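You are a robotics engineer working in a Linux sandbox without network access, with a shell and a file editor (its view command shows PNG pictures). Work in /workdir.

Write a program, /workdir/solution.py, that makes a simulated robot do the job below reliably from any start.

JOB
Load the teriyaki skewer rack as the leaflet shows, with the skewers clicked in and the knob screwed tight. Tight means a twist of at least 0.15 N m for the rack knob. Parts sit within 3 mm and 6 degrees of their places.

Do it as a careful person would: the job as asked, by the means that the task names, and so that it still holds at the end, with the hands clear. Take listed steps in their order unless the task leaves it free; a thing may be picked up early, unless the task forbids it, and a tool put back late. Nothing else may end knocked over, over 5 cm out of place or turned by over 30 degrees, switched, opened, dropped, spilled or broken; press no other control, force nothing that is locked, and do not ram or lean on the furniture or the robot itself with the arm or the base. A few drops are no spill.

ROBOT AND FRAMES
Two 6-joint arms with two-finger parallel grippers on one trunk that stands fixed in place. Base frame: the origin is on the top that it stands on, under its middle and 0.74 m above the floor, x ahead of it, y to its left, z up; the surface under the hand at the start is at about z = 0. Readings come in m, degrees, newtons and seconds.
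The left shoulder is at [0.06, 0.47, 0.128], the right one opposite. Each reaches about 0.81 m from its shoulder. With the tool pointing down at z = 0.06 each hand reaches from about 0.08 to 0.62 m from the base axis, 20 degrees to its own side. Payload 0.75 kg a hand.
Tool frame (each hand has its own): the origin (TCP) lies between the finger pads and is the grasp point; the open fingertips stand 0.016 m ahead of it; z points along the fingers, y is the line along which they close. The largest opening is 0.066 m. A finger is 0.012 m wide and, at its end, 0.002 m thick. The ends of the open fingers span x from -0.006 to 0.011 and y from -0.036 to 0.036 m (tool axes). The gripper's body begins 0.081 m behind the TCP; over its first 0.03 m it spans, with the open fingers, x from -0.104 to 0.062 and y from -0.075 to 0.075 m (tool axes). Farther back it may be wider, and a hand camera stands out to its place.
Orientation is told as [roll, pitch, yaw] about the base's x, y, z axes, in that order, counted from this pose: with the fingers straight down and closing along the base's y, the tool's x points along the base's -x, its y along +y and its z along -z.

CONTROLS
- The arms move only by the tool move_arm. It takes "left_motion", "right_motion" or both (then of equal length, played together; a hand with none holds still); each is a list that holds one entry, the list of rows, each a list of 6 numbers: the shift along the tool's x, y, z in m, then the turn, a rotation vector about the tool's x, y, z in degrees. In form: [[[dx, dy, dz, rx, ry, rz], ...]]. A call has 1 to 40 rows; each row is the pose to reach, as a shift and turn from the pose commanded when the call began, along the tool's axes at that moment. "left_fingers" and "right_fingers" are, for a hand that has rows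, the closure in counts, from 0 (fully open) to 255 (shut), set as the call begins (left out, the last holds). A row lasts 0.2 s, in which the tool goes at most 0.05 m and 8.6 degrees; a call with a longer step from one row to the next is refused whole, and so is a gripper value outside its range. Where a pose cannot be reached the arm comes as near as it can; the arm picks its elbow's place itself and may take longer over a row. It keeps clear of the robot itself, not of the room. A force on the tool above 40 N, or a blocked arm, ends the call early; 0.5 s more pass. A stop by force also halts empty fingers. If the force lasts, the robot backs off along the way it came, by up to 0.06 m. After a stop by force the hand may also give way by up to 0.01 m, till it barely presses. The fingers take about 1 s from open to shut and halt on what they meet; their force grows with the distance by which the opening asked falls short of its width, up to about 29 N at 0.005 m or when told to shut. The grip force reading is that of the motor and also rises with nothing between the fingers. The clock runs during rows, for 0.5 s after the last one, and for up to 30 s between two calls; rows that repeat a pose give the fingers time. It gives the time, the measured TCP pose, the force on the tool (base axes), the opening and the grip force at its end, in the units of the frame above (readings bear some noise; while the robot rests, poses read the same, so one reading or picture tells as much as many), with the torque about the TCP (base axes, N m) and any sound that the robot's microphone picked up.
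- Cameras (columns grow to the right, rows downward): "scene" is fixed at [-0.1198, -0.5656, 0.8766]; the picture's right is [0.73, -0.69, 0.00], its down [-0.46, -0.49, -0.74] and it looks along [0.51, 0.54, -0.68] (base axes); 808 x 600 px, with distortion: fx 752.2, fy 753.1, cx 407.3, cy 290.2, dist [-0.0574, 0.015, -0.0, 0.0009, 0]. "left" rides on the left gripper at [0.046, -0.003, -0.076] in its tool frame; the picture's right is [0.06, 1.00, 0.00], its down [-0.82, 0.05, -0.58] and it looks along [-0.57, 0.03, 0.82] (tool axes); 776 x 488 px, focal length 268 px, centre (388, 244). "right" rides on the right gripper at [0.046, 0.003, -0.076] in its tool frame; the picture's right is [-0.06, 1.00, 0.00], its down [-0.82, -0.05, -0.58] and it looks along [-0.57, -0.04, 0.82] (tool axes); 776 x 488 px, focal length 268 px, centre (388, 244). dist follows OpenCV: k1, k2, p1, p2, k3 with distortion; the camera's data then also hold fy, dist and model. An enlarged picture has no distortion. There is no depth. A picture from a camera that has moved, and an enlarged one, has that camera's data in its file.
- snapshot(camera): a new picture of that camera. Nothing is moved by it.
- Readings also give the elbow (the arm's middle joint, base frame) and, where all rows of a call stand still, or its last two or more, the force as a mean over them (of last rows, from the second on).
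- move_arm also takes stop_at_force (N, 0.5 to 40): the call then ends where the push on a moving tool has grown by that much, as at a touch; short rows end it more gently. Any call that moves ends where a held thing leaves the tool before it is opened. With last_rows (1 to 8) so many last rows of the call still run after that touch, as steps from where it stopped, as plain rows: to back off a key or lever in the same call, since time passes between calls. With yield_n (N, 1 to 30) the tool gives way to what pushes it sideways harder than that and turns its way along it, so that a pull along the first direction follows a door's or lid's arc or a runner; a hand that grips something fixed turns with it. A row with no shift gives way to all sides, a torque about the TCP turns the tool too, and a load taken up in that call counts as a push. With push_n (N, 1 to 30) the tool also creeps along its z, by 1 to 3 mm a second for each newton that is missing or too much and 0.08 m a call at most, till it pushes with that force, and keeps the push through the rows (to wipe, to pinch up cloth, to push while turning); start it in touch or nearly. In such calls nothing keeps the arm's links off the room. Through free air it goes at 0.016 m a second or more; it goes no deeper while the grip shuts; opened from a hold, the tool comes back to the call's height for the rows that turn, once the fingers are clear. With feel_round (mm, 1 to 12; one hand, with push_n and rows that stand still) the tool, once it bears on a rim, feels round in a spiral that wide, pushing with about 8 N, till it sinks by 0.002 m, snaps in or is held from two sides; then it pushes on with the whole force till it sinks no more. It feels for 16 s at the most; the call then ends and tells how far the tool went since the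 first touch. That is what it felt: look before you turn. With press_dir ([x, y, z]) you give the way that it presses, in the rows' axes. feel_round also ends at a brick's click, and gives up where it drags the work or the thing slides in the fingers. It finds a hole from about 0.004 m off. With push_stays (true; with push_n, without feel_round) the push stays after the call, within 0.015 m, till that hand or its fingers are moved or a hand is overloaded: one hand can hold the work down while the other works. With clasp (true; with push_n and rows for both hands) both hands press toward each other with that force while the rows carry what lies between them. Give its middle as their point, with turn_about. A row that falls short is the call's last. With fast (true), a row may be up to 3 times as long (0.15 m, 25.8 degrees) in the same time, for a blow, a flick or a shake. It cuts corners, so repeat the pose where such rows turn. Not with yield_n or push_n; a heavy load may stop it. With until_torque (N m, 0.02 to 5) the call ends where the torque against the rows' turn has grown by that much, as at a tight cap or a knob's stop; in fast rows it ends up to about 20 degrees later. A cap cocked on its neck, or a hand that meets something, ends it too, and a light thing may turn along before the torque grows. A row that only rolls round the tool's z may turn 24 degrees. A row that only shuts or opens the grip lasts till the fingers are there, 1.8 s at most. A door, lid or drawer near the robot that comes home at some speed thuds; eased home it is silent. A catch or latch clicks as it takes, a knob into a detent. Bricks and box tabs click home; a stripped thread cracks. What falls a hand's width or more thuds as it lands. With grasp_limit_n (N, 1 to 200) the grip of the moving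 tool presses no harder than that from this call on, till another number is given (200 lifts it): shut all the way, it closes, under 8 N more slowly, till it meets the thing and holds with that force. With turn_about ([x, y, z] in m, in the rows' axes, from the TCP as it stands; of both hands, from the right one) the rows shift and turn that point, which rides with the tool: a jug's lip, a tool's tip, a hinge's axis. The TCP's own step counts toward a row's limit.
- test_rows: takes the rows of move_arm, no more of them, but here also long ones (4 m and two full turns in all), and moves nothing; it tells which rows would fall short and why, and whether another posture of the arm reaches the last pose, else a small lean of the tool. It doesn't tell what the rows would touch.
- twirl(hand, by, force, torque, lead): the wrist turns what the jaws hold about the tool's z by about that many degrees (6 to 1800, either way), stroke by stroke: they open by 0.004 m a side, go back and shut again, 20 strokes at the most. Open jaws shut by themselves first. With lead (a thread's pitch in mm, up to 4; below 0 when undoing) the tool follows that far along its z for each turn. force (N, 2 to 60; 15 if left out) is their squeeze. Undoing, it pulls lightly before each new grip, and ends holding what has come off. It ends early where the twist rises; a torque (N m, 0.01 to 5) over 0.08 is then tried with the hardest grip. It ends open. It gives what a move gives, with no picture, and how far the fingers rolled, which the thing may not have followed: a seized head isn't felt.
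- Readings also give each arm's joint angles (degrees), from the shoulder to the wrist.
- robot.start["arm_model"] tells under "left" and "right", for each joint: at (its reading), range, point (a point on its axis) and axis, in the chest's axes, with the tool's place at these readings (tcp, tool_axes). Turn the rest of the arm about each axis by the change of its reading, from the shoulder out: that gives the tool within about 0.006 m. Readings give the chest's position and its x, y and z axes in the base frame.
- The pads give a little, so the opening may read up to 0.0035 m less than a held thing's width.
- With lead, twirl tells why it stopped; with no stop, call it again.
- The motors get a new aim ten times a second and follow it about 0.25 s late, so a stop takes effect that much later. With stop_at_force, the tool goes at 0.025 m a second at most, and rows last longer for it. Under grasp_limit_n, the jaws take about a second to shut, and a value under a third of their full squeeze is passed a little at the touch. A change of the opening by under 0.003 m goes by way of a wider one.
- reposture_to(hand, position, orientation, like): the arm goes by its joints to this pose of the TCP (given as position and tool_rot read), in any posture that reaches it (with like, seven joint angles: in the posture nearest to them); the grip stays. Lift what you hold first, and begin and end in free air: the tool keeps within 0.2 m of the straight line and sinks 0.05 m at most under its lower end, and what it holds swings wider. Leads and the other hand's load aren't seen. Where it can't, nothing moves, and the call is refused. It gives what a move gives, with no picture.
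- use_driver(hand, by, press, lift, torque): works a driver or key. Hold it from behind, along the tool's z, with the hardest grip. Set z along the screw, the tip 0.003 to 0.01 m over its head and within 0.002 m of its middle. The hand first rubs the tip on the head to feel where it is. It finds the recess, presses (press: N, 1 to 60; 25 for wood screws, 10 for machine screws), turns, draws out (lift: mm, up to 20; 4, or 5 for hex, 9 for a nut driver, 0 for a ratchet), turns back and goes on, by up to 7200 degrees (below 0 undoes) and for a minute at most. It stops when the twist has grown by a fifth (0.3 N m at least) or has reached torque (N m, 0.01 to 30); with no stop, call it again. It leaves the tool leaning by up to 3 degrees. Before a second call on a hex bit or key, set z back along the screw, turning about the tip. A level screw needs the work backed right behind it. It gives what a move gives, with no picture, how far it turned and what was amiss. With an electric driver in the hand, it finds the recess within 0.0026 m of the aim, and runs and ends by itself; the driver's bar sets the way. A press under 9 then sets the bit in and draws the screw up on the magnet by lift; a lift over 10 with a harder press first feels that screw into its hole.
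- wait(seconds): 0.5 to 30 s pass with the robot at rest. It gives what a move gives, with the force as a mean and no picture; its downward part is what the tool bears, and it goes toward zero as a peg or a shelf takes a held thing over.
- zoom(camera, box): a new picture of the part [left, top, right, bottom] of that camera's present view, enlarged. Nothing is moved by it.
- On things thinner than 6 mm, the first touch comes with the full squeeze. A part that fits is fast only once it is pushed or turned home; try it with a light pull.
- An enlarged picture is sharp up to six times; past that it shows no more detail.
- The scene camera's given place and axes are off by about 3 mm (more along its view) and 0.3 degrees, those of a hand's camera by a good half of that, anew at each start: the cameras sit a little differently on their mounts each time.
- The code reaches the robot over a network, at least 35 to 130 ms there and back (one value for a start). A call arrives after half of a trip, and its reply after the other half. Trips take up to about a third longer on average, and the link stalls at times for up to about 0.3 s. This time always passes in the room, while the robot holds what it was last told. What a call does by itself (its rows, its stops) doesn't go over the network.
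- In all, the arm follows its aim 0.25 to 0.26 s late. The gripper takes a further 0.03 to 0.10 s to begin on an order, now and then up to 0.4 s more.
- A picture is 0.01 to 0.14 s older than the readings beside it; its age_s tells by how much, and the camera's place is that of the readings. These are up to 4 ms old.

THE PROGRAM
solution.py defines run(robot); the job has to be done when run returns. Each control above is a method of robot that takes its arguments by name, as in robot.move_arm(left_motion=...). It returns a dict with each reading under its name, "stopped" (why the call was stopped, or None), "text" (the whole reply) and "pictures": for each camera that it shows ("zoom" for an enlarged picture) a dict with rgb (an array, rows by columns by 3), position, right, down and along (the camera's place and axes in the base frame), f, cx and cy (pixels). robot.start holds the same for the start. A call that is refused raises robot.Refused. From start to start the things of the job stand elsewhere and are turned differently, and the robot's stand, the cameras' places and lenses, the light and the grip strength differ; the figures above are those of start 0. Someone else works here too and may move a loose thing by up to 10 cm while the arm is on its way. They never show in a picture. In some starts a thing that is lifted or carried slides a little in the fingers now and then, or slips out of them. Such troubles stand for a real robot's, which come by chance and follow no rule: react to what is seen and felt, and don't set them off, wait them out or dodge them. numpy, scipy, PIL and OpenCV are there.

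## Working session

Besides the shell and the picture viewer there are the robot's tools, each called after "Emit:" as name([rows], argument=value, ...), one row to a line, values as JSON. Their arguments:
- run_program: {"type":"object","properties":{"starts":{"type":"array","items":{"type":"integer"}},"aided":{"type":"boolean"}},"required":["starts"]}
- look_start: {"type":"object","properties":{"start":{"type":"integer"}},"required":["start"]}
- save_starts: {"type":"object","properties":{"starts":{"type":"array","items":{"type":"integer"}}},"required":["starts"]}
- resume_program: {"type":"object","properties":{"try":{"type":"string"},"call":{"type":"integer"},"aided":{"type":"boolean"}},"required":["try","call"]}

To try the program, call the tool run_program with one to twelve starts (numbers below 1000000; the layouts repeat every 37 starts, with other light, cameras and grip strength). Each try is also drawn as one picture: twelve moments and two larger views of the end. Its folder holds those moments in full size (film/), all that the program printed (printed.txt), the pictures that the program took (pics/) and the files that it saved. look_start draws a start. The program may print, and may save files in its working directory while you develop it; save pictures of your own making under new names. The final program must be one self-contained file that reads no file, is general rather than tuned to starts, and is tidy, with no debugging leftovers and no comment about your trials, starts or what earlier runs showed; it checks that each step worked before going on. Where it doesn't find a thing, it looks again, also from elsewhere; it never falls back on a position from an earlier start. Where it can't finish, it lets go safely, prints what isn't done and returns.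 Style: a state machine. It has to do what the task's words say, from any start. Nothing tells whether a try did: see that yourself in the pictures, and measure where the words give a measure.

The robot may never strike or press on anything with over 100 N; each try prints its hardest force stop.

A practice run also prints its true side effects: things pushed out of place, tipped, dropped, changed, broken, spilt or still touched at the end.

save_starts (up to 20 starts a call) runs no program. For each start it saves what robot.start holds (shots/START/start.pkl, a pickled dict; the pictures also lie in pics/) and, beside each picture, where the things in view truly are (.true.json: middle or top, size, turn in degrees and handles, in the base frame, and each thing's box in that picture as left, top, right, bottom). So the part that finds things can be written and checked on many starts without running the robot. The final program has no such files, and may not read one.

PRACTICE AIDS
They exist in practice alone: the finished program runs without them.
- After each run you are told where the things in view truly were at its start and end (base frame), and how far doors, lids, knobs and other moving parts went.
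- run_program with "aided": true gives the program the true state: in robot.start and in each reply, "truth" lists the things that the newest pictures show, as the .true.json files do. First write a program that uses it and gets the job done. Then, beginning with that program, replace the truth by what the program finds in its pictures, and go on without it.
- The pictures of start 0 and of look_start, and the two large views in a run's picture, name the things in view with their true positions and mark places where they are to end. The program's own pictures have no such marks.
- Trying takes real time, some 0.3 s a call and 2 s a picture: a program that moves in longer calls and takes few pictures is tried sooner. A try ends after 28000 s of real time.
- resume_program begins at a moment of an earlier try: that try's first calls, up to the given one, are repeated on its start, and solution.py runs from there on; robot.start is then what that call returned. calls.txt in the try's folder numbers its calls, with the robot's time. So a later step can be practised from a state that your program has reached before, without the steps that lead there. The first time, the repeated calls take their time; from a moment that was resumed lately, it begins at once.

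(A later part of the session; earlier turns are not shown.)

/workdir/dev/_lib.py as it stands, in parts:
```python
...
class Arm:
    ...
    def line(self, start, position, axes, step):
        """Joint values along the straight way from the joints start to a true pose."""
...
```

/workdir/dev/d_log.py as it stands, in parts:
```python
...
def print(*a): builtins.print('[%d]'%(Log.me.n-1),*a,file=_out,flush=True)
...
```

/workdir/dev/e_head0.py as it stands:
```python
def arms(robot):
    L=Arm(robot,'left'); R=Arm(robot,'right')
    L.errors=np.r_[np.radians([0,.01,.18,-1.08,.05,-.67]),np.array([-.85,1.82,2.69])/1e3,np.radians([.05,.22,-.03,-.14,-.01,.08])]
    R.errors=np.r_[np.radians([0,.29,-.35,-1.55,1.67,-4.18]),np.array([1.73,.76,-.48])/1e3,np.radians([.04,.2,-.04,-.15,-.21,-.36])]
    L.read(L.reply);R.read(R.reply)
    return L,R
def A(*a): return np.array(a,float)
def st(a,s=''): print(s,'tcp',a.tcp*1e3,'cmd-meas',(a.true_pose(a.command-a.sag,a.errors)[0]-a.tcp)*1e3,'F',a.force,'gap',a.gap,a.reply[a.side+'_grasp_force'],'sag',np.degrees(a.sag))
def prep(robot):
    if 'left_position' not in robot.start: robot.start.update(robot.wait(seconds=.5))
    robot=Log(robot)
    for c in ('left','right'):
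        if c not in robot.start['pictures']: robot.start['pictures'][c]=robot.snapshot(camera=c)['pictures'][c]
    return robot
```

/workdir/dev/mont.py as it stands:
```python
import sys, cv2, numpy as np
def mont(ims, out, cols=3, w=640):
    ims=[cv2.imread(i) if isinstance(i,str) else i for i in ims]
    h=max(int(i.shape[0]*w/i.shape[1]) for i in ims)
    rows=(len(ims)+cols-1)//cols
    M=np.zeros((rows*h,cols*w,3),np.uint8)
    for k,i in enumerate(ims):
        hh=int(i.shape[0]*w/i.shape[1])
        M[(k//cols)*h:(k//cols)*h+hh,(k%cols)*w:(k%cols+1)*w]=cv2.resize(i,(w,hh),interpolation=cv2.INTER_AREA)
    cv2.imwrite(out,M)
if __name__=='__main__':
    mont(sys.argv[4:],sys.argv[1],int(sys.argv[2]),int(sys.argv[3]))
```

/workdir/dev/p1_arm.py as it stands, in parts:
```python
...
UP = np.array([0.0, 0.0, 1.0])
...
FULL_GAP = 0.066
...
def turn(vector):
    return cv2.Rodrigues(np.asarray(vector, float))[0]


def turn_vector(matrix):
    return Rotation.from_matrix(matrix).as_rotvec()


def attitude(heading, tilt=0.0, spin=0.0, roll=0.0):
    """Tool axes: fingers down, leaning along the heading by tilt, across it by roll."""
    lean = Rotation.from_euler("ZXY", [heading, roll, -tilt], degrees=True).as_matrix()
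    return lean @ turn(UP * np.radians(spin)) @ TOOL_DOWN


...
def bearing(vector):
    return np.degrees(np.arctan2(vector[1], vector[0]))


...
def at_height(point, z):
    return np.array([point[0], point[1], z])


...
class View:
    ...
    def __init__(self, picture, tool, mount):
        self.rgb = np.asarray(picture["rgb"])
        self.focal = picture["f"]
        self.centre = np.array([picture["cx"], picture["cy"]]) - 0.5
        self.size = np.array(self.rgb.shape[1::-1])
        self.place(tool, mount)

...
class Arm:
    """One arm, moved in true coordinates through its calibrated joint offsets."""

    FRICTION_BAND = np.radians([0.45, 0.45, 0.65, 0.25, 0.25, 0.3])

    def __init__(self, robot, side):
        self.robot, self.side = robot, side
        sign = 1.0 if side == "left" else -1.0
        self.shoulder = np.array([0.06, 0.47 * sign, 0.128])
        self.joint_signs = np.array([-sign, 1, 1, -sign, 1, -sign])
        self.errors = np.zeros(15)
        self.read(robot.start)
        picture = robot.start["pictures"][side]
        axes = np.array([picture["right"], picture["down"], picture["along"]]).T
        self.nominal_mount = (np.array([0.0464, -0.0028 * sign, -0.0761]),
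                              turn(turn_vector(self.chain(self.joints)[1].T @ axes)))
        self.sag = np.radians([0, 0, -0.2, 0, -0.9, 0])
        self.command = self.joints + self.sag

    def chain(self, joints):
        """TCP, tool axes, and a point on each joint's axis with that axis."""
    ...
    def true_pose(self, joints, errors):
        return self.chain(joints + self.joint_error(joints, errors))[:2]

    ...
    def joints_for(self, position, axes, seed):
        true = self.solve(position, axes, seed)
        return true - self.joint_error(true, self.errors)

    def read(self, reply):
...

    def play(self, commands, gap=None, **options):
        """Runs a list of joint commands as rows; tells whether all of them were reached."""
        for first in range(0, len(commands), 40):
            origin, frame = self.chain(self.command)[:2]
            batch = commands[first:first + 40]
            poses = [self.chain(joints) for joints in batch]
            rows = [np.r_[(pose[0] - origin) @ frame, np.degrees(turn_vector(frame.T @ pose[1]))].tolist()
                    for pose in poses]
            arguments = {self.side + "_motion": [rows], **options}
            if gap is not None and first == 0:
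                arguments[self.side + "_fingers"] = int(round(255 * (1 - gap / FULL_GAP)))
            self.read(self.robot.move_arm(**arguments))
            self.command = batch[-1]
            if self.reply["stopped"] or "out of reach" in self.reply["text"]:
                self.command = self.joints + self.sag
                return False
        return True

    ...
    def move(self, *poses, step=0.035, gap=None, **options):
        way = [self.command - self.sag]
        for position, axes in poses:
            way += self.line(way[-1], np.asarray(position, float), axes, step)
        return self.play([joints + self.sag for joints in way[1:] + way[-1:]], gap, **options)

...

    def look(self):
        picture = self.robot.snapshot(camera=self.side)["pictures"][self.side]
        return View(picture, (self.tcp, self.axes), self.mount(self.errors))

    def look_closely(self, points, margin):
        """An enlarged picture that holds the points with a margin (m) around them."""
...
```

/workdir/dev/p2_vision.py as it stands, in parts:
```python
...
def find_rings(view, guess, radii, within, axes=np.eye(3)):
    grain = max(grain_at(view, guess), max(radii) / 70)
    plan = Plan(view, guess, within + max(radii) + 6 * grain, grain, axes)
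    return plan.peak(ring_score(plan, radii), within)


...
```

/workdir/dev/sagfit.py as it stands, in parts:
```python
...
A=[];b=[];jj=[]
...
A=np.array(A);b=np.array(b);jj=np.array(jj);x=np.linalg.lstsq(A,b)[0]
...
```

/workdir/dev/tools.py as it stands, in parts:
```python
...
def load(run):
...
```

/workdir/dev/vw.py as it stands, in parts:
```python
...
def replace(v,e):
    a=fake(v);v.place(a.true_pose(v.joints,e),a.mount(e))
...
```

View /workdir/pics/m1.png

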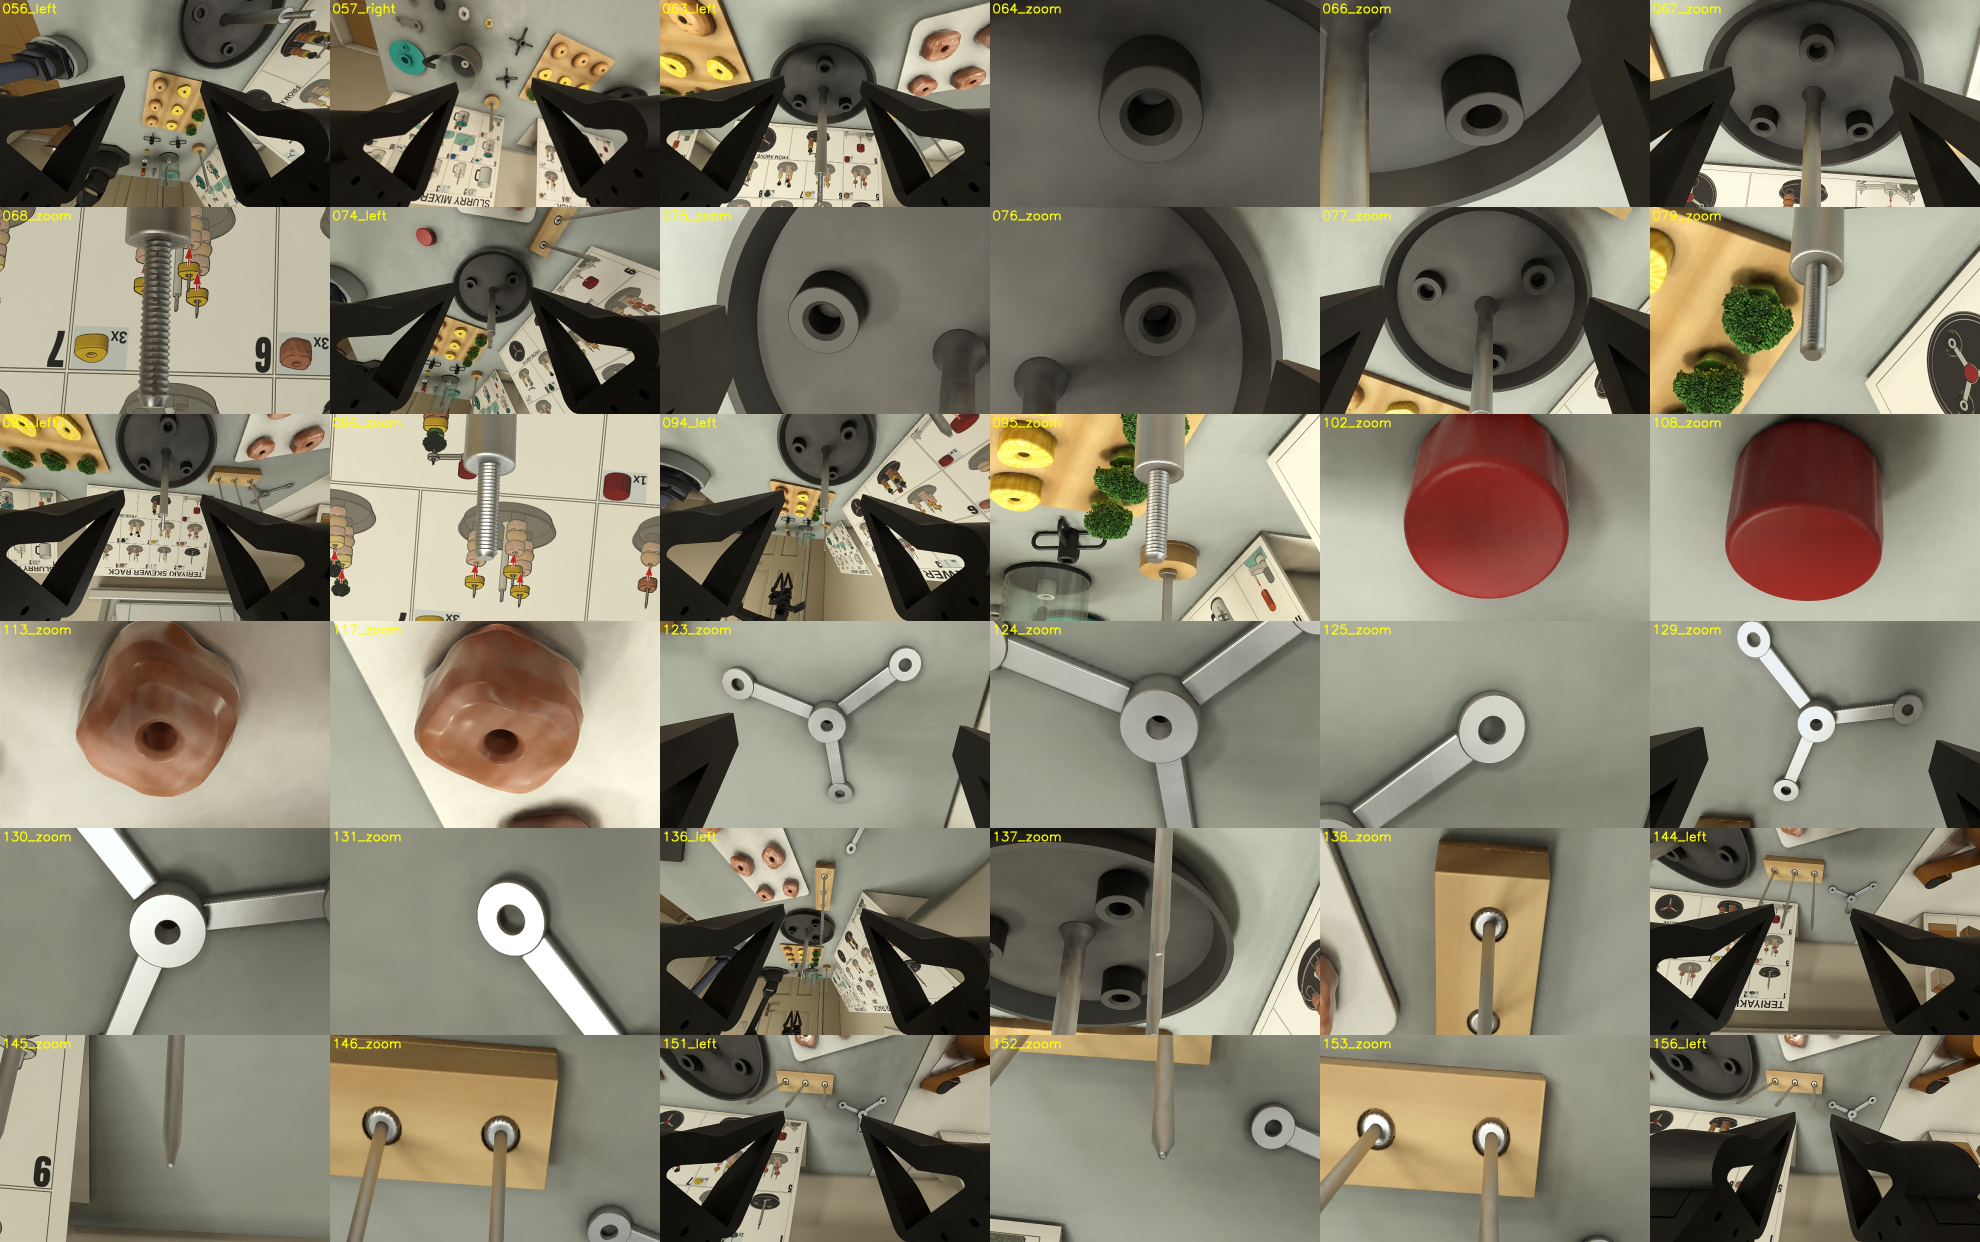

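```bash
cd /workdir/dev; python3 sagfit.py; cat > e6.py <<'E'
def run(robot):
    robot=prep(robot); L,R=arms(robot)
    for a in (L,R): a.move((at_height(a.tcp,.3),a.axes))
    R.move(((.28,-.35,.28),attitude(20)))
    D=[]
    for p in (A(.22,.36,.24),A(.36,.14,.24)):
        L.move((p,attitude(bearing(p-L.shoulder))))
        c=L.command.copy()
        for d in np.r_[-2,-1.0,np.arange(-1,.3,.07),np.arange(.3,-2.2,-.07),np.arange(-2.2,0,.2),1,3,1,-1,-3,0,-3,0]:
            L.play([c+np.radians(d)*A(1,-1,1,1,1,1)])
            D.append((d,np.degrees(L.joints-c)*A(1,-1,1,1,1,1)))
    pickle.dump(D,open('D.pkl','wb'))
E
cat p1_arm.py d_log.py e_head0.py e6.py > ../solution.py
```

```text
band [0.31 0.47 0.52 0.18 0.13 0.34] sh [-3.32 -1.73 -1.29] el [-2.29 -0.02] w [-2.05 -2.04]
[[ 1.46 -0.19  0.56  1.34  0.74  1.01  0.58 -0.4   1.16  0.98  1.01]
 [ 1.24  0.26 -0.35 -0.36 -0.6   0.72 -0.04  0.84  2.54  0.12  0.37]
 [ 6.08  6.56  6.86  4.63  5.88  6.14  6.9   5.05  6.88  5.44  6.07]]
[(np.float64(0.14), np.int64(243)), (np.float64(0.15), np.int64(211)), (np.float64(0.18), np.int64(232)), (np.float64(0.17), np.int64(213)), (np.float64(0.17), np.int64(224)), (np.float64(0.2), np.int64(294))]
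```

Emit:
run_program(starts=[0,1])

```text
start 0: the program ran to its end; ended at 142 s after 157 calls; force stops 0; side effects: none; picture: runs/008_start0/film.png
truly, at the start (base frame, m): skewer rack middle [0.361, 0.145, 0.094], turned -90.0 degrees; chicken chunk middle [0.22, 0.445, 0.02], turned 107.0 degrees; chicken chunk middle [0.241, 0.376, 0.02], turned 154.0 degrees; chicken chunk middle [0.262, 0.307, 0.02], turned -159.0 degrees; mushroom cap middle [0.25, -0.027, 0.021], turned 118.0 degrees; mushroom cap middle [0.247, -0.099, 0.021], turned 165.0 degrees; mushroom cap middle [0.243, -0.171, 0.021], turned -148.0 degrees; chicken chunk middle [0.289, 0.466, 0.02], turned 169.0 degrees; chicken chunk middle [0.31, 0.397, 0.02], turned -144.0 degrees; chicken chunk middle [0.331, 0.328, 0.02], turned -97.0 degrees; pineapple chunk middle [0.32, -0.031, 0.018], turned -180.0 degrees; pineapple chunk middle [0.317, -0.104, 0.018], turned -133.0 degrees; pineapple chunk middle [0.315, -0.176, 0.018], turned -86.0 degrees; broccoli crown middle [0.394, -0.034, 0.029], turned -149.0 degrees; broccoli crown middle [0.39, -0.106, 0.029], turned -102.0 degrees; broccoli crown middle [0.387, -0.178, 0.029], turned -55.0 degrees
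truly, at the end (base frame, m): skewer rack middle [0.361, 0.145, 0.094], turned -90.0 degrees; chicken chunk middle [0.22, 0.445, 0.02], turned 107.0 degrees; chicken chunk middle [0.241, 0.376, 0.02], turned 154.0 degrees; chicken chunk middle [0.262, 0.307, 0.02], turned -159.0 degrees; mushroom cap middle [0.25, -0.027, 0.021], turned 118.0 degrees; mushroom cap middle [0.247, -0.099, 0.021], turned 165.0 degrees; mushroom cap middle [0.243, -0.171, 0.021], turned -148.0 degrees; chicken chunk middle [0.289, 0.466, 0.02], turned 169.0 degrees; chicken chunk middle [0.31, 0.397, 0.02], turned -144.0 degrees; chicken chunk middle [0.331, 0.328, 0.02], turned -97.0 degrees; pineapple chunk middle [0.32, -0.031, 0.018], turned -180.0 degrees; pineapple chunk middle [0.317, -0.104, 0.018], turned -133.0 degrees; pineapple chunk middle [0.315, -0.176, 0.018], turned -86.0 degrees; broccoli crown middle [0.394, -0.034, 0.029], turned -149.0 degrees; broccoli crown middle [0.39, -0.106, 0.029], turned -102.0 degrees; broccoli crown middle [0.387, -0.178, 0.029], turned -55.0 degrees

start 1: the program ran to its end; ended at 123 s after 157 calls; force stops 0; side effects: none; picture: runs/008_start1/film.png
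truly, at the start (base frame, m): skewer rack middle [0.379, 0.095, 0.094], turned -91.0 degrees; chicken chunk middle [0.181, 0.41, 0.02], turned 81.0 degrees; chicken chunk middle [0.169, 0.339, 0.02], turned 128.0 degrees; chicken chunk middle [0.158, 0.268, 0.02], turned 175.0 degrees; mushroom cap middle [0.226, -0.081, 0.021], turned 122.0 degrees; mushroom cap middle [0.228, -0.153, 0.021], turned 169.0 degrees; mushroom cap middle [0.229, -0.225, 0.021], turned -144.0 degrees; chicken chunk middle [0.252, 0.398, 0.02], turned 143.0 degrees; chicken chunk middle [0.24, 0.327, 0.02], turned -170.0 degrees; chicken chunk middle [0.229, 0.256, 0.02], turned -123.0 degrees; pineapple chunk middle [0.297, -0.08, 0.018], turned -176.0 degrees; pineapple chunk middle [0.299, -0.153, 0.018], turned -129.0 degrees; pineapple chunk middle [0.301, -0.226, 0.018], turned -82.0 degrees; broccoli crown middle [0.37, -0.078, 0.029], turned -145.0 degrees; broccoli crown middle [0.371, -0.15, 0.029], turned -98.0 degrees; broccoli crown middle [0.373, -0.222, 0.029], turned -51.0 degrees
truly, at the end (base frame, m): skewer rack middle [0.379, 0.095, 0.094], turned -91.0 degrees; chicken chunk middle [0.181, 0.41, 0.02], turned 81.0 degrees; chicken chunk middle [0.169, 0.339, 0.02], turned 128.0 degrees; chicken chunk middle [0.158, 0.268, 0.02], turned 175.0 degrees; mushroom cap middle [0.226, -0.081, 0.021], turned 122.0 degrees; mushroom cap middle [0.228, -0.153, 0.021], turned 169.0 degrees; mushroom cap middle [0.229, -0.225, 0.021], turned -144.0 degrees; chicken chunk middle [0.252, 0.398, 0.02], turned 143.0 degrees; chicken chunk middle [0.24, 0.327, 0.02], turned -170.0 degrees; chicken chunk middle [0.229, 0.256, 0.02], turned -123.0 degrees; pineapple chunk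 middle [0.297, -0.08, 0.018], turned -176.0 degrees; pineapple chunk middle [0.299, -0.153, 0.018], turned -129.0 degrees; pineapple chunk middle [0.301, -0.226, 0.018], turned -82.0 degrees; broccoli crown middle [0.37, -0.078, 0.029], turned -145.0 degrees; broccoli crown middle [0.373, -0.222, 0.029], turned -51.0 degrees; skewer brace middle [0.543, 0.384, 0.007], turned -46.0 degrees
```

```bash
cd /workdir/dev; python3 -c "import matplotlib; print(matplotlib.__version__)"; cat > pl.py <<'E'
import numpy as np,cv2
def plot(series,w=480,h=300,title='',xr=None,yr=None,grid=None):
    im=np.full((h,w,3),255,np.uint8)
    X=np.concatenate([s[0] for s in series]);Y=np.concatenate([s[1] for s in series])
    xr=xr or (X.min(),X.max());yr=yr or (Y.min(),Y.max())
    f=lambda x,y:np.stack([(np.array(x)-xr[0])/(xr[1]-xr[0])*(w-50)+45,h-20-(np.array(y)-yr[0])/(yr[1]-yr[0])*(h-30)],-1).round().astype(np.int32)
    if grid:
        for x in np.arange(np.ceil(xr[0]/grid[0]),xr[1]/grid[0]+1e-6)*grid[0]: cv2.line(im,tuple(f(x,yr[0])),tuple(f(x,yr[1])),(220,)*3);cv2.putText(im,'%.3g'%x,tuple(f(x,yr[0])+[-10,14]),0,.35,(0,0,0))
        for y in np.arange(np.ceil(yr[0]/grid[1]),yr[1]/grid[1]+1e-6)*grid[1]: cv2.line(im,tuple(f(xr[0],y)),tuple(f(xr[1],y)),(220,)*3);cv2.putText(im,'%.3g'%y,tuple(f(xr[0],y)+[-40,3]),0,.35,(0,0,0))
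    C=[(255,0,0),(0,160,0),(0,0,255),(200,0,200),(0,160,200),(0,0,0),(160,160,0)]
    for k,(x,y) in enumerate(series):
        p=f(x,y);cv2.polylines(im,[p],False,C[k%7],1,cv2.LINE_AA)
        for q in p: cv2.circle(im,tuple(q),2,C[k%7],-1)
    cv2.putText(im,title,(50,20),0,.5,(0,0,0));return im
E
python3 - <<'E'
import pickle,numpy as np
from pl import plot
from mont import mont
S=[]
for s in (0,1):
    D=pickle.load(open(f'../runs/008_start{s}/D.pkl','rb'));d=np.array([x[0] for x in D]);q=np.array([x[1] for x in D]);n=len(d)//2
    S+=[(d[:n],q[:n]),(d[n:],q[n:])]
mont([plot([(np.arange(len(d)),d-q[:,j]) for d,q in S],640,380,'joint %d cmd-q'%j,grid=(10,.2)) for j in range(6)],'../pics/m1.png',3,640)
E
```

```text
Traceback (most recent call last):
  File "<string>", line 1, in <module>
    import matplotlib; print(matplotlib.__version__)
    ^^^^^^^^^^^^^^^^^
ModuleNotFoundError: No module named 'matplotlib'
```

View /workdir/pics/m1.png

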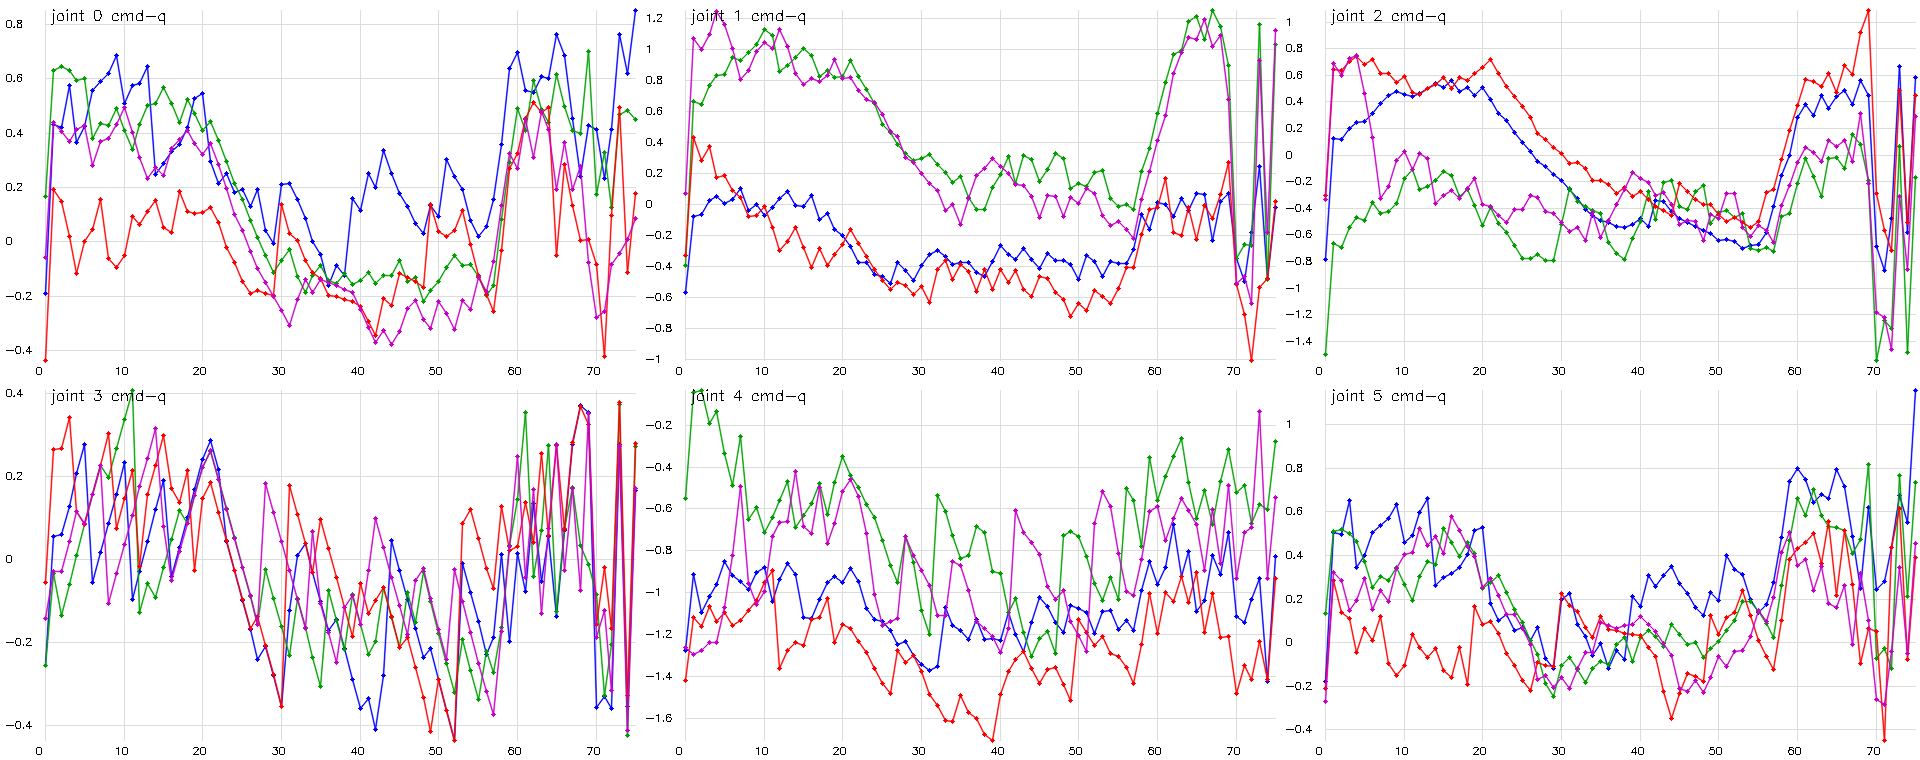

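```bash
cd /workdir/dev; python3 - <<'E'
s=open('p1_arm.py').read()
s=s.replace("FRICTION_BAND = np.radians([0.45, 0.45, 0.65, 0.25, 0.25, 0.3])","FRICTION_BAND = np.radians([0.3, 0.45, 0.5, 0.16, 0.13, 0.28])")
s=s.replace("""        self.sag = np.radians([0, 0, -0.2, 0, -0.9, 0])
        self.command = self.joints + self.sag
""","""        self.bias = np.zeros(6)
        self.goal = self.joints
        self.command = self.joints + self.sag(self.joints)
""")
a=s.index("    def play(self");b=s.index("    def look(self)")
s=s[:a]+'''    def sag(self, joints):
        """How far the commands must lie off the joints to bear the arm's weight."""
        tcp, _, points, hinges = self.chain(joints)
        levers = hinges @ np.cross(np.diff([points[1], points[2], points[4], tcp], axis=0), UP).T
        return np.radians((self.SOFTNESS * levers).sum(axis=1)) + self.bias

    def play(self, commands, gap=None, **options):
        """Runs a list of joint commands as rows; tells whether all of them were reached."""
        for first in range(0, len(commands), 40):
            origin, frame = self.chain(self.command)[:2]
            batch = commands[first:first + 40]
            poses = [self.chain(joints) for joints in batch]
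            rows = [np.r_[(pose[0] - origin) @ frame, np.degrees(turn_vector(frame.T @ pose[1]))].tolist()
                    for pose in poses]
            arguments = {self.side + "_motion": [rows], **options}
            if gap is not None and first == 0:
                arguments[self.side + "_fingers"] = int(round(255 * (1 - gap / FULL_GAP)))
            self.read(self.robot.move_arm(**arguments))
            self.command = batch[-1]
            if self.reply["stopped"] or "out of reach" in self.reply["text"]:
                self.goal, self.command = self.joints, self.joints + self.sag(self.joints)
                return False
        return True

    def line(self, start, position, axes, step):
        """Joint values along the straight way from the joints start to a true pose."""
        origin, frame = self.true_pose(start, self.errors)
        swing = turn_vector(frame.T @ axes)
        count = int(max(np.linalg.norm(position - origin) / step, np.degrees(np.linalg.norm(swing)) / 6.0)) + 1
        way = [start]
        for part in np.arange(1, count + 1) / count:
            way.append(self.joints_for(origin + part * (position - origin), frame @ turn(part * swing), way[-1]))
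        return way[1:]

    def move(self, *poses, step=0.03, gap=None, learn=0.3, **options):
        """Goes straight through true poses, each joint led by as much as its friction holds it back."""
        way = [self.joints]
        for position, axes in poses:
            way += self.line(way[-1], np.asarray(position, float), axes, step)
        lead, commands = np.zeros(6), []
        for before, joints in zip(way, way[1:]):
            lead = np.clip(lead + 5 * (joints - before), -self.FRICTION_BAND, self.FRICTION_BAND)
            commands.append(joints + self.sag(joints) + lead)
        self.goal = way[-1]
        arrived = self.play(commands + commands[-1:], gap, **options)
        self.bias += learn * (self.goal - self.joints)
        return arrived

    def settle(self, position, axes, tolerance=0.001, tries=5):
        for attempt in range(tries):
            self.move((position, axes), learn=0.5)
            print('   s', (self.tcp - position) * 1e3, np.degrees(turn_vector(self.axes @ axes.T)))
            if np.linalg.norm(position - self.tcp) < tolerance:
                break

    def grip(self, gap, **options):
        return self.play([self.command], gap, **options)

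'''+s[b:]
s=s.replace("\n\n    def __init__(self, robot, side):","\n    SOFTNESS = np.array([[0, 0, 0], [3.3, 1.7, 1.3], [0, 2.3, 0], [0, 0, 2.05], [0, 0, 2.05], [0, 0, 0]])\n\n    def __init__(self, robot, side):")
open('p1_arm.py','w').write(s)
s=open('e_head0.py').read()
s=s.replace("a.command-a.sag","a.goal").replace("np.degrees(a.sag)","np.degrees(a.bias)")
open('e_head0.py','w').write(s)
E
cat > e6.py <<'E'
def run(robot):
    robot=prep(robot); L,R=arms(robot)
    for a in (L,R): a.move((at_height(a.tcp,.3),a.axes))
    R.move(((.28,-.35,.28),attitude(20)))
    for p in (A(.22,.36,.14),A(.36,.14,.28),A(.3,.14,.28),A(.4,.33,.28),A(.39,.07,.28)):
        a=attitude(bearing(p-L.shoulder))
        L.move((at_height(L.tcp,.3),L.axes),(at_height(p,.3),a))
        L.settle(p,a,0,5)
        for dz in (4,8,12,16,30,45):
            L.move((p-[0,0,dz/1e3],a),step=.004);print(dz,(L.tcp-p)*1e3+[0,0,dz],np.degrees(turn_vector(L.axes @ a.T)),np.degrees(L.bias))
E
cat p1_arm.py d_log.py e_head0.py e6.py > ../solution.py
```

```text
(no output)
```

Emit:
run_program(starts=[1])

```text
start 1: the program ran to its end; ended at 83 s after 63 calls; force stops 0; side effects: none; picture: runs/009_start1/film.png
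truly, at the start (base frame, m): skewer rack middle [0.379, 0.095, 0.094], turned -91.0 degrees; chicken chunk middle [0.181, 0.41, 0.02], turned 81.0 degrees; chicken chunk middle [0.169, 0.339, 0.02], turned 128.0 degrees; chicken chunk middle [0.158, 0.268, 0.02], turned 175.0 degrees; mushroom cap middle [0.226, -0.081, 0.021], turned 122.0 degrees; mushroom cap middle [0.228, -0.153, 0.021], turned 169.0 degrees; mushroom cap middle [0.229, -0.225, 0.021], turned -144.0 degrees; chicken chunk middle [0.252, 0.398, 0.02], turned 143.0 degrees; chicken chunk middle [0.24, 0.327, 0.02], turned -170.0 degrees; chicken chunk middle [0.229, 0.256, 0.02], turned -123.0 degrees; pineapple chunk middle [0.297, -0.08, 0.018], turned -176.0 degrees; pineapple chunk middle [0.299, -0.153, 0.018], turned -129.0 degrees; pineapple chunk middle [0.301, -0.226, 0.018], turned -82.0 degrees; broccoli crown middle [0.37, -0.078, 0.029], turned -145.0 degrees; broccoli crown middle [0.371, -0.15, 0.029], turned -98.0 degrees; broccoli crown middle [0.373, -0.222, 0.029], turned -51.0 degrees
truly, at the end (base frame, m): skewer rack middle [0.379, 0.095, 0.094], turned -91.0 degrees; chicken chunk middle [0.181, 0.41, 0.02], turned 81.0 degrees; chicken chunk middle [0.169, 0.339, 0.02], turned 128.0 degrees; chicken chunk middle [0.158, 0.268, 0.02], turned 175.0 degrees; mushroom cap middle [0.226, -0.081, 0.021], turned 122.0 degrees; mushroom cap middle [0.228, -0.153, 0.021], turned 169.0 degrees; mushroom cap middle [0.229, -0.225, 0.021], turned -144.0 degrees; chicken chunk middle [0.252, 0.398, 0.02], turned 143.0 degrees; chicken chunk middle [0.24, 0.327, 0.02], turned -170.0 degrees; chicken chunk middle [0.229, 0.256, 0.02], turned -123.0 degrees; pineapple chunk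 middle [0.297, -0.08, 0.018], turned -176.0 degrees; pineapple chunk middle [0.299, -0.153, 0.018], turned -129.0 degrees; pineapple chunk middle [0.301, -0.226, 0.018], turned -82.0 degrees; broccoli crown middle [0.37, -0.078, 0.029], turned -145.0 degrees; broccoli crown middle [0.373, -0.222, 0.029], turned -51.0 degrees; skewer brace middle [0.543, 0.384, 0.007], turned -46.0 degrees
```

```bash
cd /workdir; cat runs/009_start1/out.txt
```

```text
[5]    s [-0.93  0.1  -0.06] [ 0.13  0.27 -0.04]
[6]    s [-0.12  0.4  -0.07] [ 0.04 -0.04 -0.04]
[7]    s [-0.42 -0.2  -0.46] [-0.06  0.16  0.06]
[8]    s [ 0.38 -0.2  -0.27] [-0.04  0.02  0.07]
[9]    s [0.07 0.01 0.22] [ 0.07 -0.17 -0.14]
[10] 4 [-0.21  0.02 -1.85] [-0.09  0.29 -0.22] [-0.13 -0.2   0.02  0.05 -0.11 -0.19]
[11] 8 [ 0.48  0.04 -0.26] [-0.09 -0.06  0.4 ] [-0.17 -0.2   0.01  0.06 -0.06 -0.11]
[12] 12 [-0.42  0.75 -0.06] [ 0.03  0.09 -0.09] [-0.21 -0.17 -0.02  0.07 -0.09 -0.19]
[13] 16 [-0.13  0.28 -0.35] [ 0.2   0.33 -0.18] [-0.23 -0.25  0.02  0.08 -0.16 -0.26]
[14] 30 [-0.53  0.28 -1.72] [ 0.28  0.4  -0.12] [-0.22 -0.38 -0.01  0.08 -0.17 -0.29]
[15] 45 [ 0.09 -0.71  0.09] [-0.12 -0.04  0.25] [-0.2  -0.38  0.    0.1  -0.14 -0.2 ]
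[17]    s [-0.8  -0.04 -1.52] [ 0.02 -0.07 -0.02]
[18]    s [-1.58  0.26  2.81] [-0.4   0.09 -0.13]
[19]    s [0.72 0.05 1.98] [-0.35 -0.41  0.17]
[20]    s [-0.58  0.46 -0.71] [0.32 0.19 0.06]
[21]    s [-0.59 -0.94 -0.89] [-0.11  0.21 -0.23]
[22] 4 [ 0.8   0.56 -0.53] [ 0.44 -0.1  -0.02] [-0.09  0.23 -0.74  0.14  0.28 -0.04]
[23] 8 [ 0.97 -1.35 -1.31] [0.1  0.14 0.  ] [-0.08  0.09 -0.59  0.16  0.23 -0.03]
[24] 12 [ 0.75 -1.55 -1.22] [0.02 0.08 0.02] [-0.07 -0.03 -0.48  0.17  0.22 -0.01]
[25] 16 [ 0.34 -0.75 -0.32] [ 0.01  0.08 -0.06] [-0.07 -0.1  -0.39  0.19  0.18 -0.02]
[26] 30 [ 0.18 -0.75  0.07] [-0.07  0.02 -0.  ] [-0.06 -0.15 -0.32  0.2   0.17 -0.01]
[27] 45 [ 0.33 -0.55  0.15] [-0.01 -0.05 -0.05] [-0.05 -0.18 -0.26  0.2   0.15 -0.02]
[29]    s [-0.27  0.31  0.8 ] [ 0.11  0.14 -0.11]
[30]    s [0.53 0.7  0.69] [ 0.06 -0.14  0.2 ]
[31]    s [-0.38 -0.09 -0.29] [-0.11  0.11  0.1 ]
[32]    s [-0.27  0.31  2.  ] [-0.06  0.02 -0.31]
[33]    s [ 0.52 -0.29 -2.31] [ 0.   -0.05  0.11]
[34] 4 [ 0.11 -0.79  0.31] [-0.12  0.11 -0.09] [-0.07 -0.17 -0.14  0.32  0.01 -0.07]
[35] 8 [ 0.39  0.71 -0.72] [ 0.06 -0.13  0.13] [-0.08 -0.13 -0.24  0.27  0.07 -0.05]
[36] 12 [ 0.18 -0.69 -0.21] [-0.08 -0.1   0.05] [-0.06 -0.14 -0.23  0.26  0.12 -0.02]
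[37] 16 [ 0.07 -0.68  0.29] [ 0.07  0.01 -0.34] [-0.04 -0.19 -0.14  0.25  0.06 -0.1 ]
[38] 30 [ 0.92 -0.18 -0.62] [0.07 0.02 0.21] [-0.07 -0.25 -0.1   0.25  0.06 -0.07]
[39] 45 [-0.62 -0.35 -0.52] [-0.16 -0.01 -0.33] [-0.05 -0.21 -0.18  0.27  0.14 -0.14]
[41]    s [-0.69 -0.04  0.3 ] [ 0.3  -0.15 -0.04]
[42]    s [-0.68 -0.64  1.14] [-0.25  0.08 -0.15]
[43]    s [-0.78  0.05  0.12] [-0.03  0.09 -0.15]
[44]    s [0.22 1.05 0.2 ] [ 0.17 -0.21  0.06]
[45]    s [-0.28 -0.04 -0.17] [0.01 0.19 0.05]
[46] 4 [ 0.4   0.44 -1.29] [ 0.07 -0.17  0.08] [ 0.   -0.11 -0.06 -0.01 -0.07 -0.16]
[47] 8 [ 0.09 -0.75 -0.87] [-0.17  0.04 -0.01] [ 0.01 -0.12 -0.1   0.05 -0.02 -0.16]
[48] 12 [ 0.48 -0.06 -0.69] [-0.06 -0.22  0.01] [ 0.   -0.1  -0.17  0.04  0.1  -0.16]
[49] 16 [ 0.07  0.14 -0.29] [ 0.01 -0.03  0.02] [ 0.   -0.09 -0.19  0.03  0.12 -0.16]
[50] 30 [-0.27  0.34 -0.19] [0.13 0.24 0.06] [-0.01 -0.12 -0.16  0.02  0.04 -0.14]
[51] 45 [ 0.19 -0.26  0.91] [-0.05  0.1   0.12] [-0.01 -0.16 -0.07  0.05 -0.04 -0.11]
[53]    s [-11.04  14.16 -10.32] [-0.54 -0.51  0.03]
[54]    s [-11.58  12.77 -19.5 ] [ 0.13  0.57 -0.06]
[55]    s [-12.26  16.45 -10.94] [-0.03 -0.34  0.24]
[56]    s [-14.36  16.27 -10.52] [-0.05  0.15 -0.07]
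[57]    s [-12.65  14.57 -12.32] [-0.14 -0.05 -0.07]
[58] 4 [-10.83  12.74 -18.83] [0.24 0.28 0.07] [-0.06  0.86 -2.1   0.22  1.29 -0.  ]
[59] 8 [-10.72  14.3   -0.7 ] [-0.22 -0.42  0.27] [-0.06  1.47 -2.75  0.15  1.45  0.04]
[60] 12 [-8.6   9.18 -6.09] [-0.35 -0.11  0.01] [-0.05  2.37 -4.43  0.2   2.33  0.07]
[61] 16 [-11.98  14.01 -21.16] [0.66 0.55 0.16] [ -0.04   8.12 -16.61   0.2    8.49   0.13]
[62] 30 [ -7.79   8.31 -14.84] [0.38 0.58 0.17] [ -0.04  11.64 -24.16   0.27  12.34   0.21]
[63] 45 [-0.52 -0.09 -5.81] [0.3  0.37 0.23] [ -0.04  11.89 -25.     0.3   12.79   0.29]
```

```bash
cd /workdir/dev; sed -i "/print('   s'/d" p1_arm.py; cat > e5.py <<'E'
def sz(robot,box=(235,170,405,380)): robot.zoom(camera='scene',box=list(box))
def att(L,p,t=15): return attitude(bearing(p-L.shoulder),t)
def skewer(robot,L,sk,so):
    a=att(L,sk)
    L.move((at_height(L.tcp,.22),L.axes),(at_height(sk,.22),a),gap=.022); L.settle(at_height(sk,.2),a)
    f,s=find_rings(L.look_closely(sk,.02),sk,[.006],.006); print('ferrule',f*1e3,s)
    L.settle(at_height(f,.145),a); st(L)
    L.grip(0); st(L); held=(f-L.tcp)@L.axes; L.look()
    L.move((at_height(f,.18),a),step=.005); st(L)
    b=att(L,so)
    L.move((at_height(f,.22),a),(at_height(so,.22),b),step=.02); L.settle(at_height(so,.18),b)
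    g=L.tcp+L.axes@held; v=L.look_closely(g,.025); f,s=find_rings(v,g,[.006],.008); print('held',(f-g)*1e3,s)
    off=L.tcp-f
    L.settle(at_height(so+off,.176),b)
    for z in np.arange(.173,.11,-.003):
        ok=L.move((at_height(so+off,z),b),learn=0); st(L,round(z,3))
        if not ok or 'click' in L.reply['text'] or L.force[2]>28 or L.tcp[2]<.138: break
    L.look_closely(so,.025); sz(robot)
    p=L.tcp.copy()
    for dz in (0,.003,.006):
        ok=L.move((p+UP*dz,b),learn=0); st(L,dz)
    L.move((p,b),learn=0);L.grip(.022);L.move((at_height(p,.22),b),step=.01);L.look_closely(so,.025);sz(robot)
def run(robot):
    robot=prep(robot); L,R=arms(robot)
    skewer(robot,L,A(.4085,.279,.021),A(.3874,.0919,.0263))
    skewer(robot,L,A(.409,.321,.021),A(.3005,.1431,.0263))
    skewer(robot,L,A(.4096,.3643,.021),A(.3882,.1932,.0263))
E
cat p1_arm.py p2_vision.py d_log.py e_head0.py e5.py > ../solution.py
```

```text
(no output)
```

Emit:
resume_program(try="006_start0", call=134)

```text
start 0: the program ran to its end; ended at 355 s after 138 calls; force stops 0; side effects: none; picture: runs/010_start0/film.png
truly, at the start (base frame, m): skewer rack middle [0.361, 0.145, 0.094], turned -90.0 degrees; chicken chunk middle [0.22, 0.445, 0.02], turned 107.0 degrees; chicken chunk middle [0.241, 0.376, 0.02], turned 154.0 degrees; chicken chunk middle [0.262, 0.307, 0.02], turned -159.0 degrees; mushroom cap middle [0.25, -0.027, 0.021], turned 118.0 degrees; mushroom cap middle [0.247, -0.099, 0.021], turned 165.0 degrees; mushroom cap middle [0.243, -0.171, 0.021], turned -148.0 degrees; chicken chunk middle [0.289, 0.466, 0.02], turned 169.0 degrees; chicken chunk middle [0.31, 0.397, 0.02], turned -144.0 degrees; chicken chunk middle [0.331, 0.328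, 0.02], turned -97.0 degrees; pineapple chunk middle [0.32, -0.031, 0.018], turned -180.0 degrees; pineapple chunk middle [0.317, -0.104, 0.018], turned -133.0 degrees; pineapple chunk middle [0.315, -0.176, 0.018], turned -86.0 degrees; broccoli crown middle [0.394, -0.034, 0.029], turned -149.0 degrees; broccoli crown middle [0.39, -0.106, 0.029], turned -102.0 degrees; broccoli crown middle [0.387, -0.178, 0.029], turned -55.0 degrees
truly, at the end (base frame, m): skewer rack middle [0.361, 0.145, 0.094], turned -90.0 degrees; chicken chunk middle [0.22, 0.445, 0.02], turned 107.0 degrees; chicken chunk middle [0.241, 0.376, 0.02], turned 154.0 degrees; chicken chunk middle [0.262, 0.307, 0.02], turned -159.0 degrees; mushroom cap middle [0.25, -0.027, 0.021], turned 118.0 degrees; mushroom cap middle [0.247, -0.099, 0.021], turned 165.0 degrees; mushroom cap middle [0.243, -0.171, 0.021], turned -148.0 degrees; chicken chunk middle [0.289, 0.466, 0.02], turned 169.0 degrees; chicken chunk middle [0.31, 0.397, 0.02], turned -144.0 degrees; chicken chunk middle [0.331, 0.328, 0.02], turned -97.0 degrees; pineapple chunk middle [0.32, -0.031, 0.018], turned -180.0 degrees; pineapple chunk middle [0.317, -0.104, 0.018], turned -133.0 degrees; pineapple chunk middle [0.315, -0.176, 0.018], turned -86.0 degrees; broccoli crown middle [0.394, -0.034, 0.029], turned -149.0 degrees; broccoli crown middle [0.39, -0.106, 0.029], turned -102.0 degrees; broccoli crown middle [0.387, -0.178, 0.029], turned -55.0 degrees
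```

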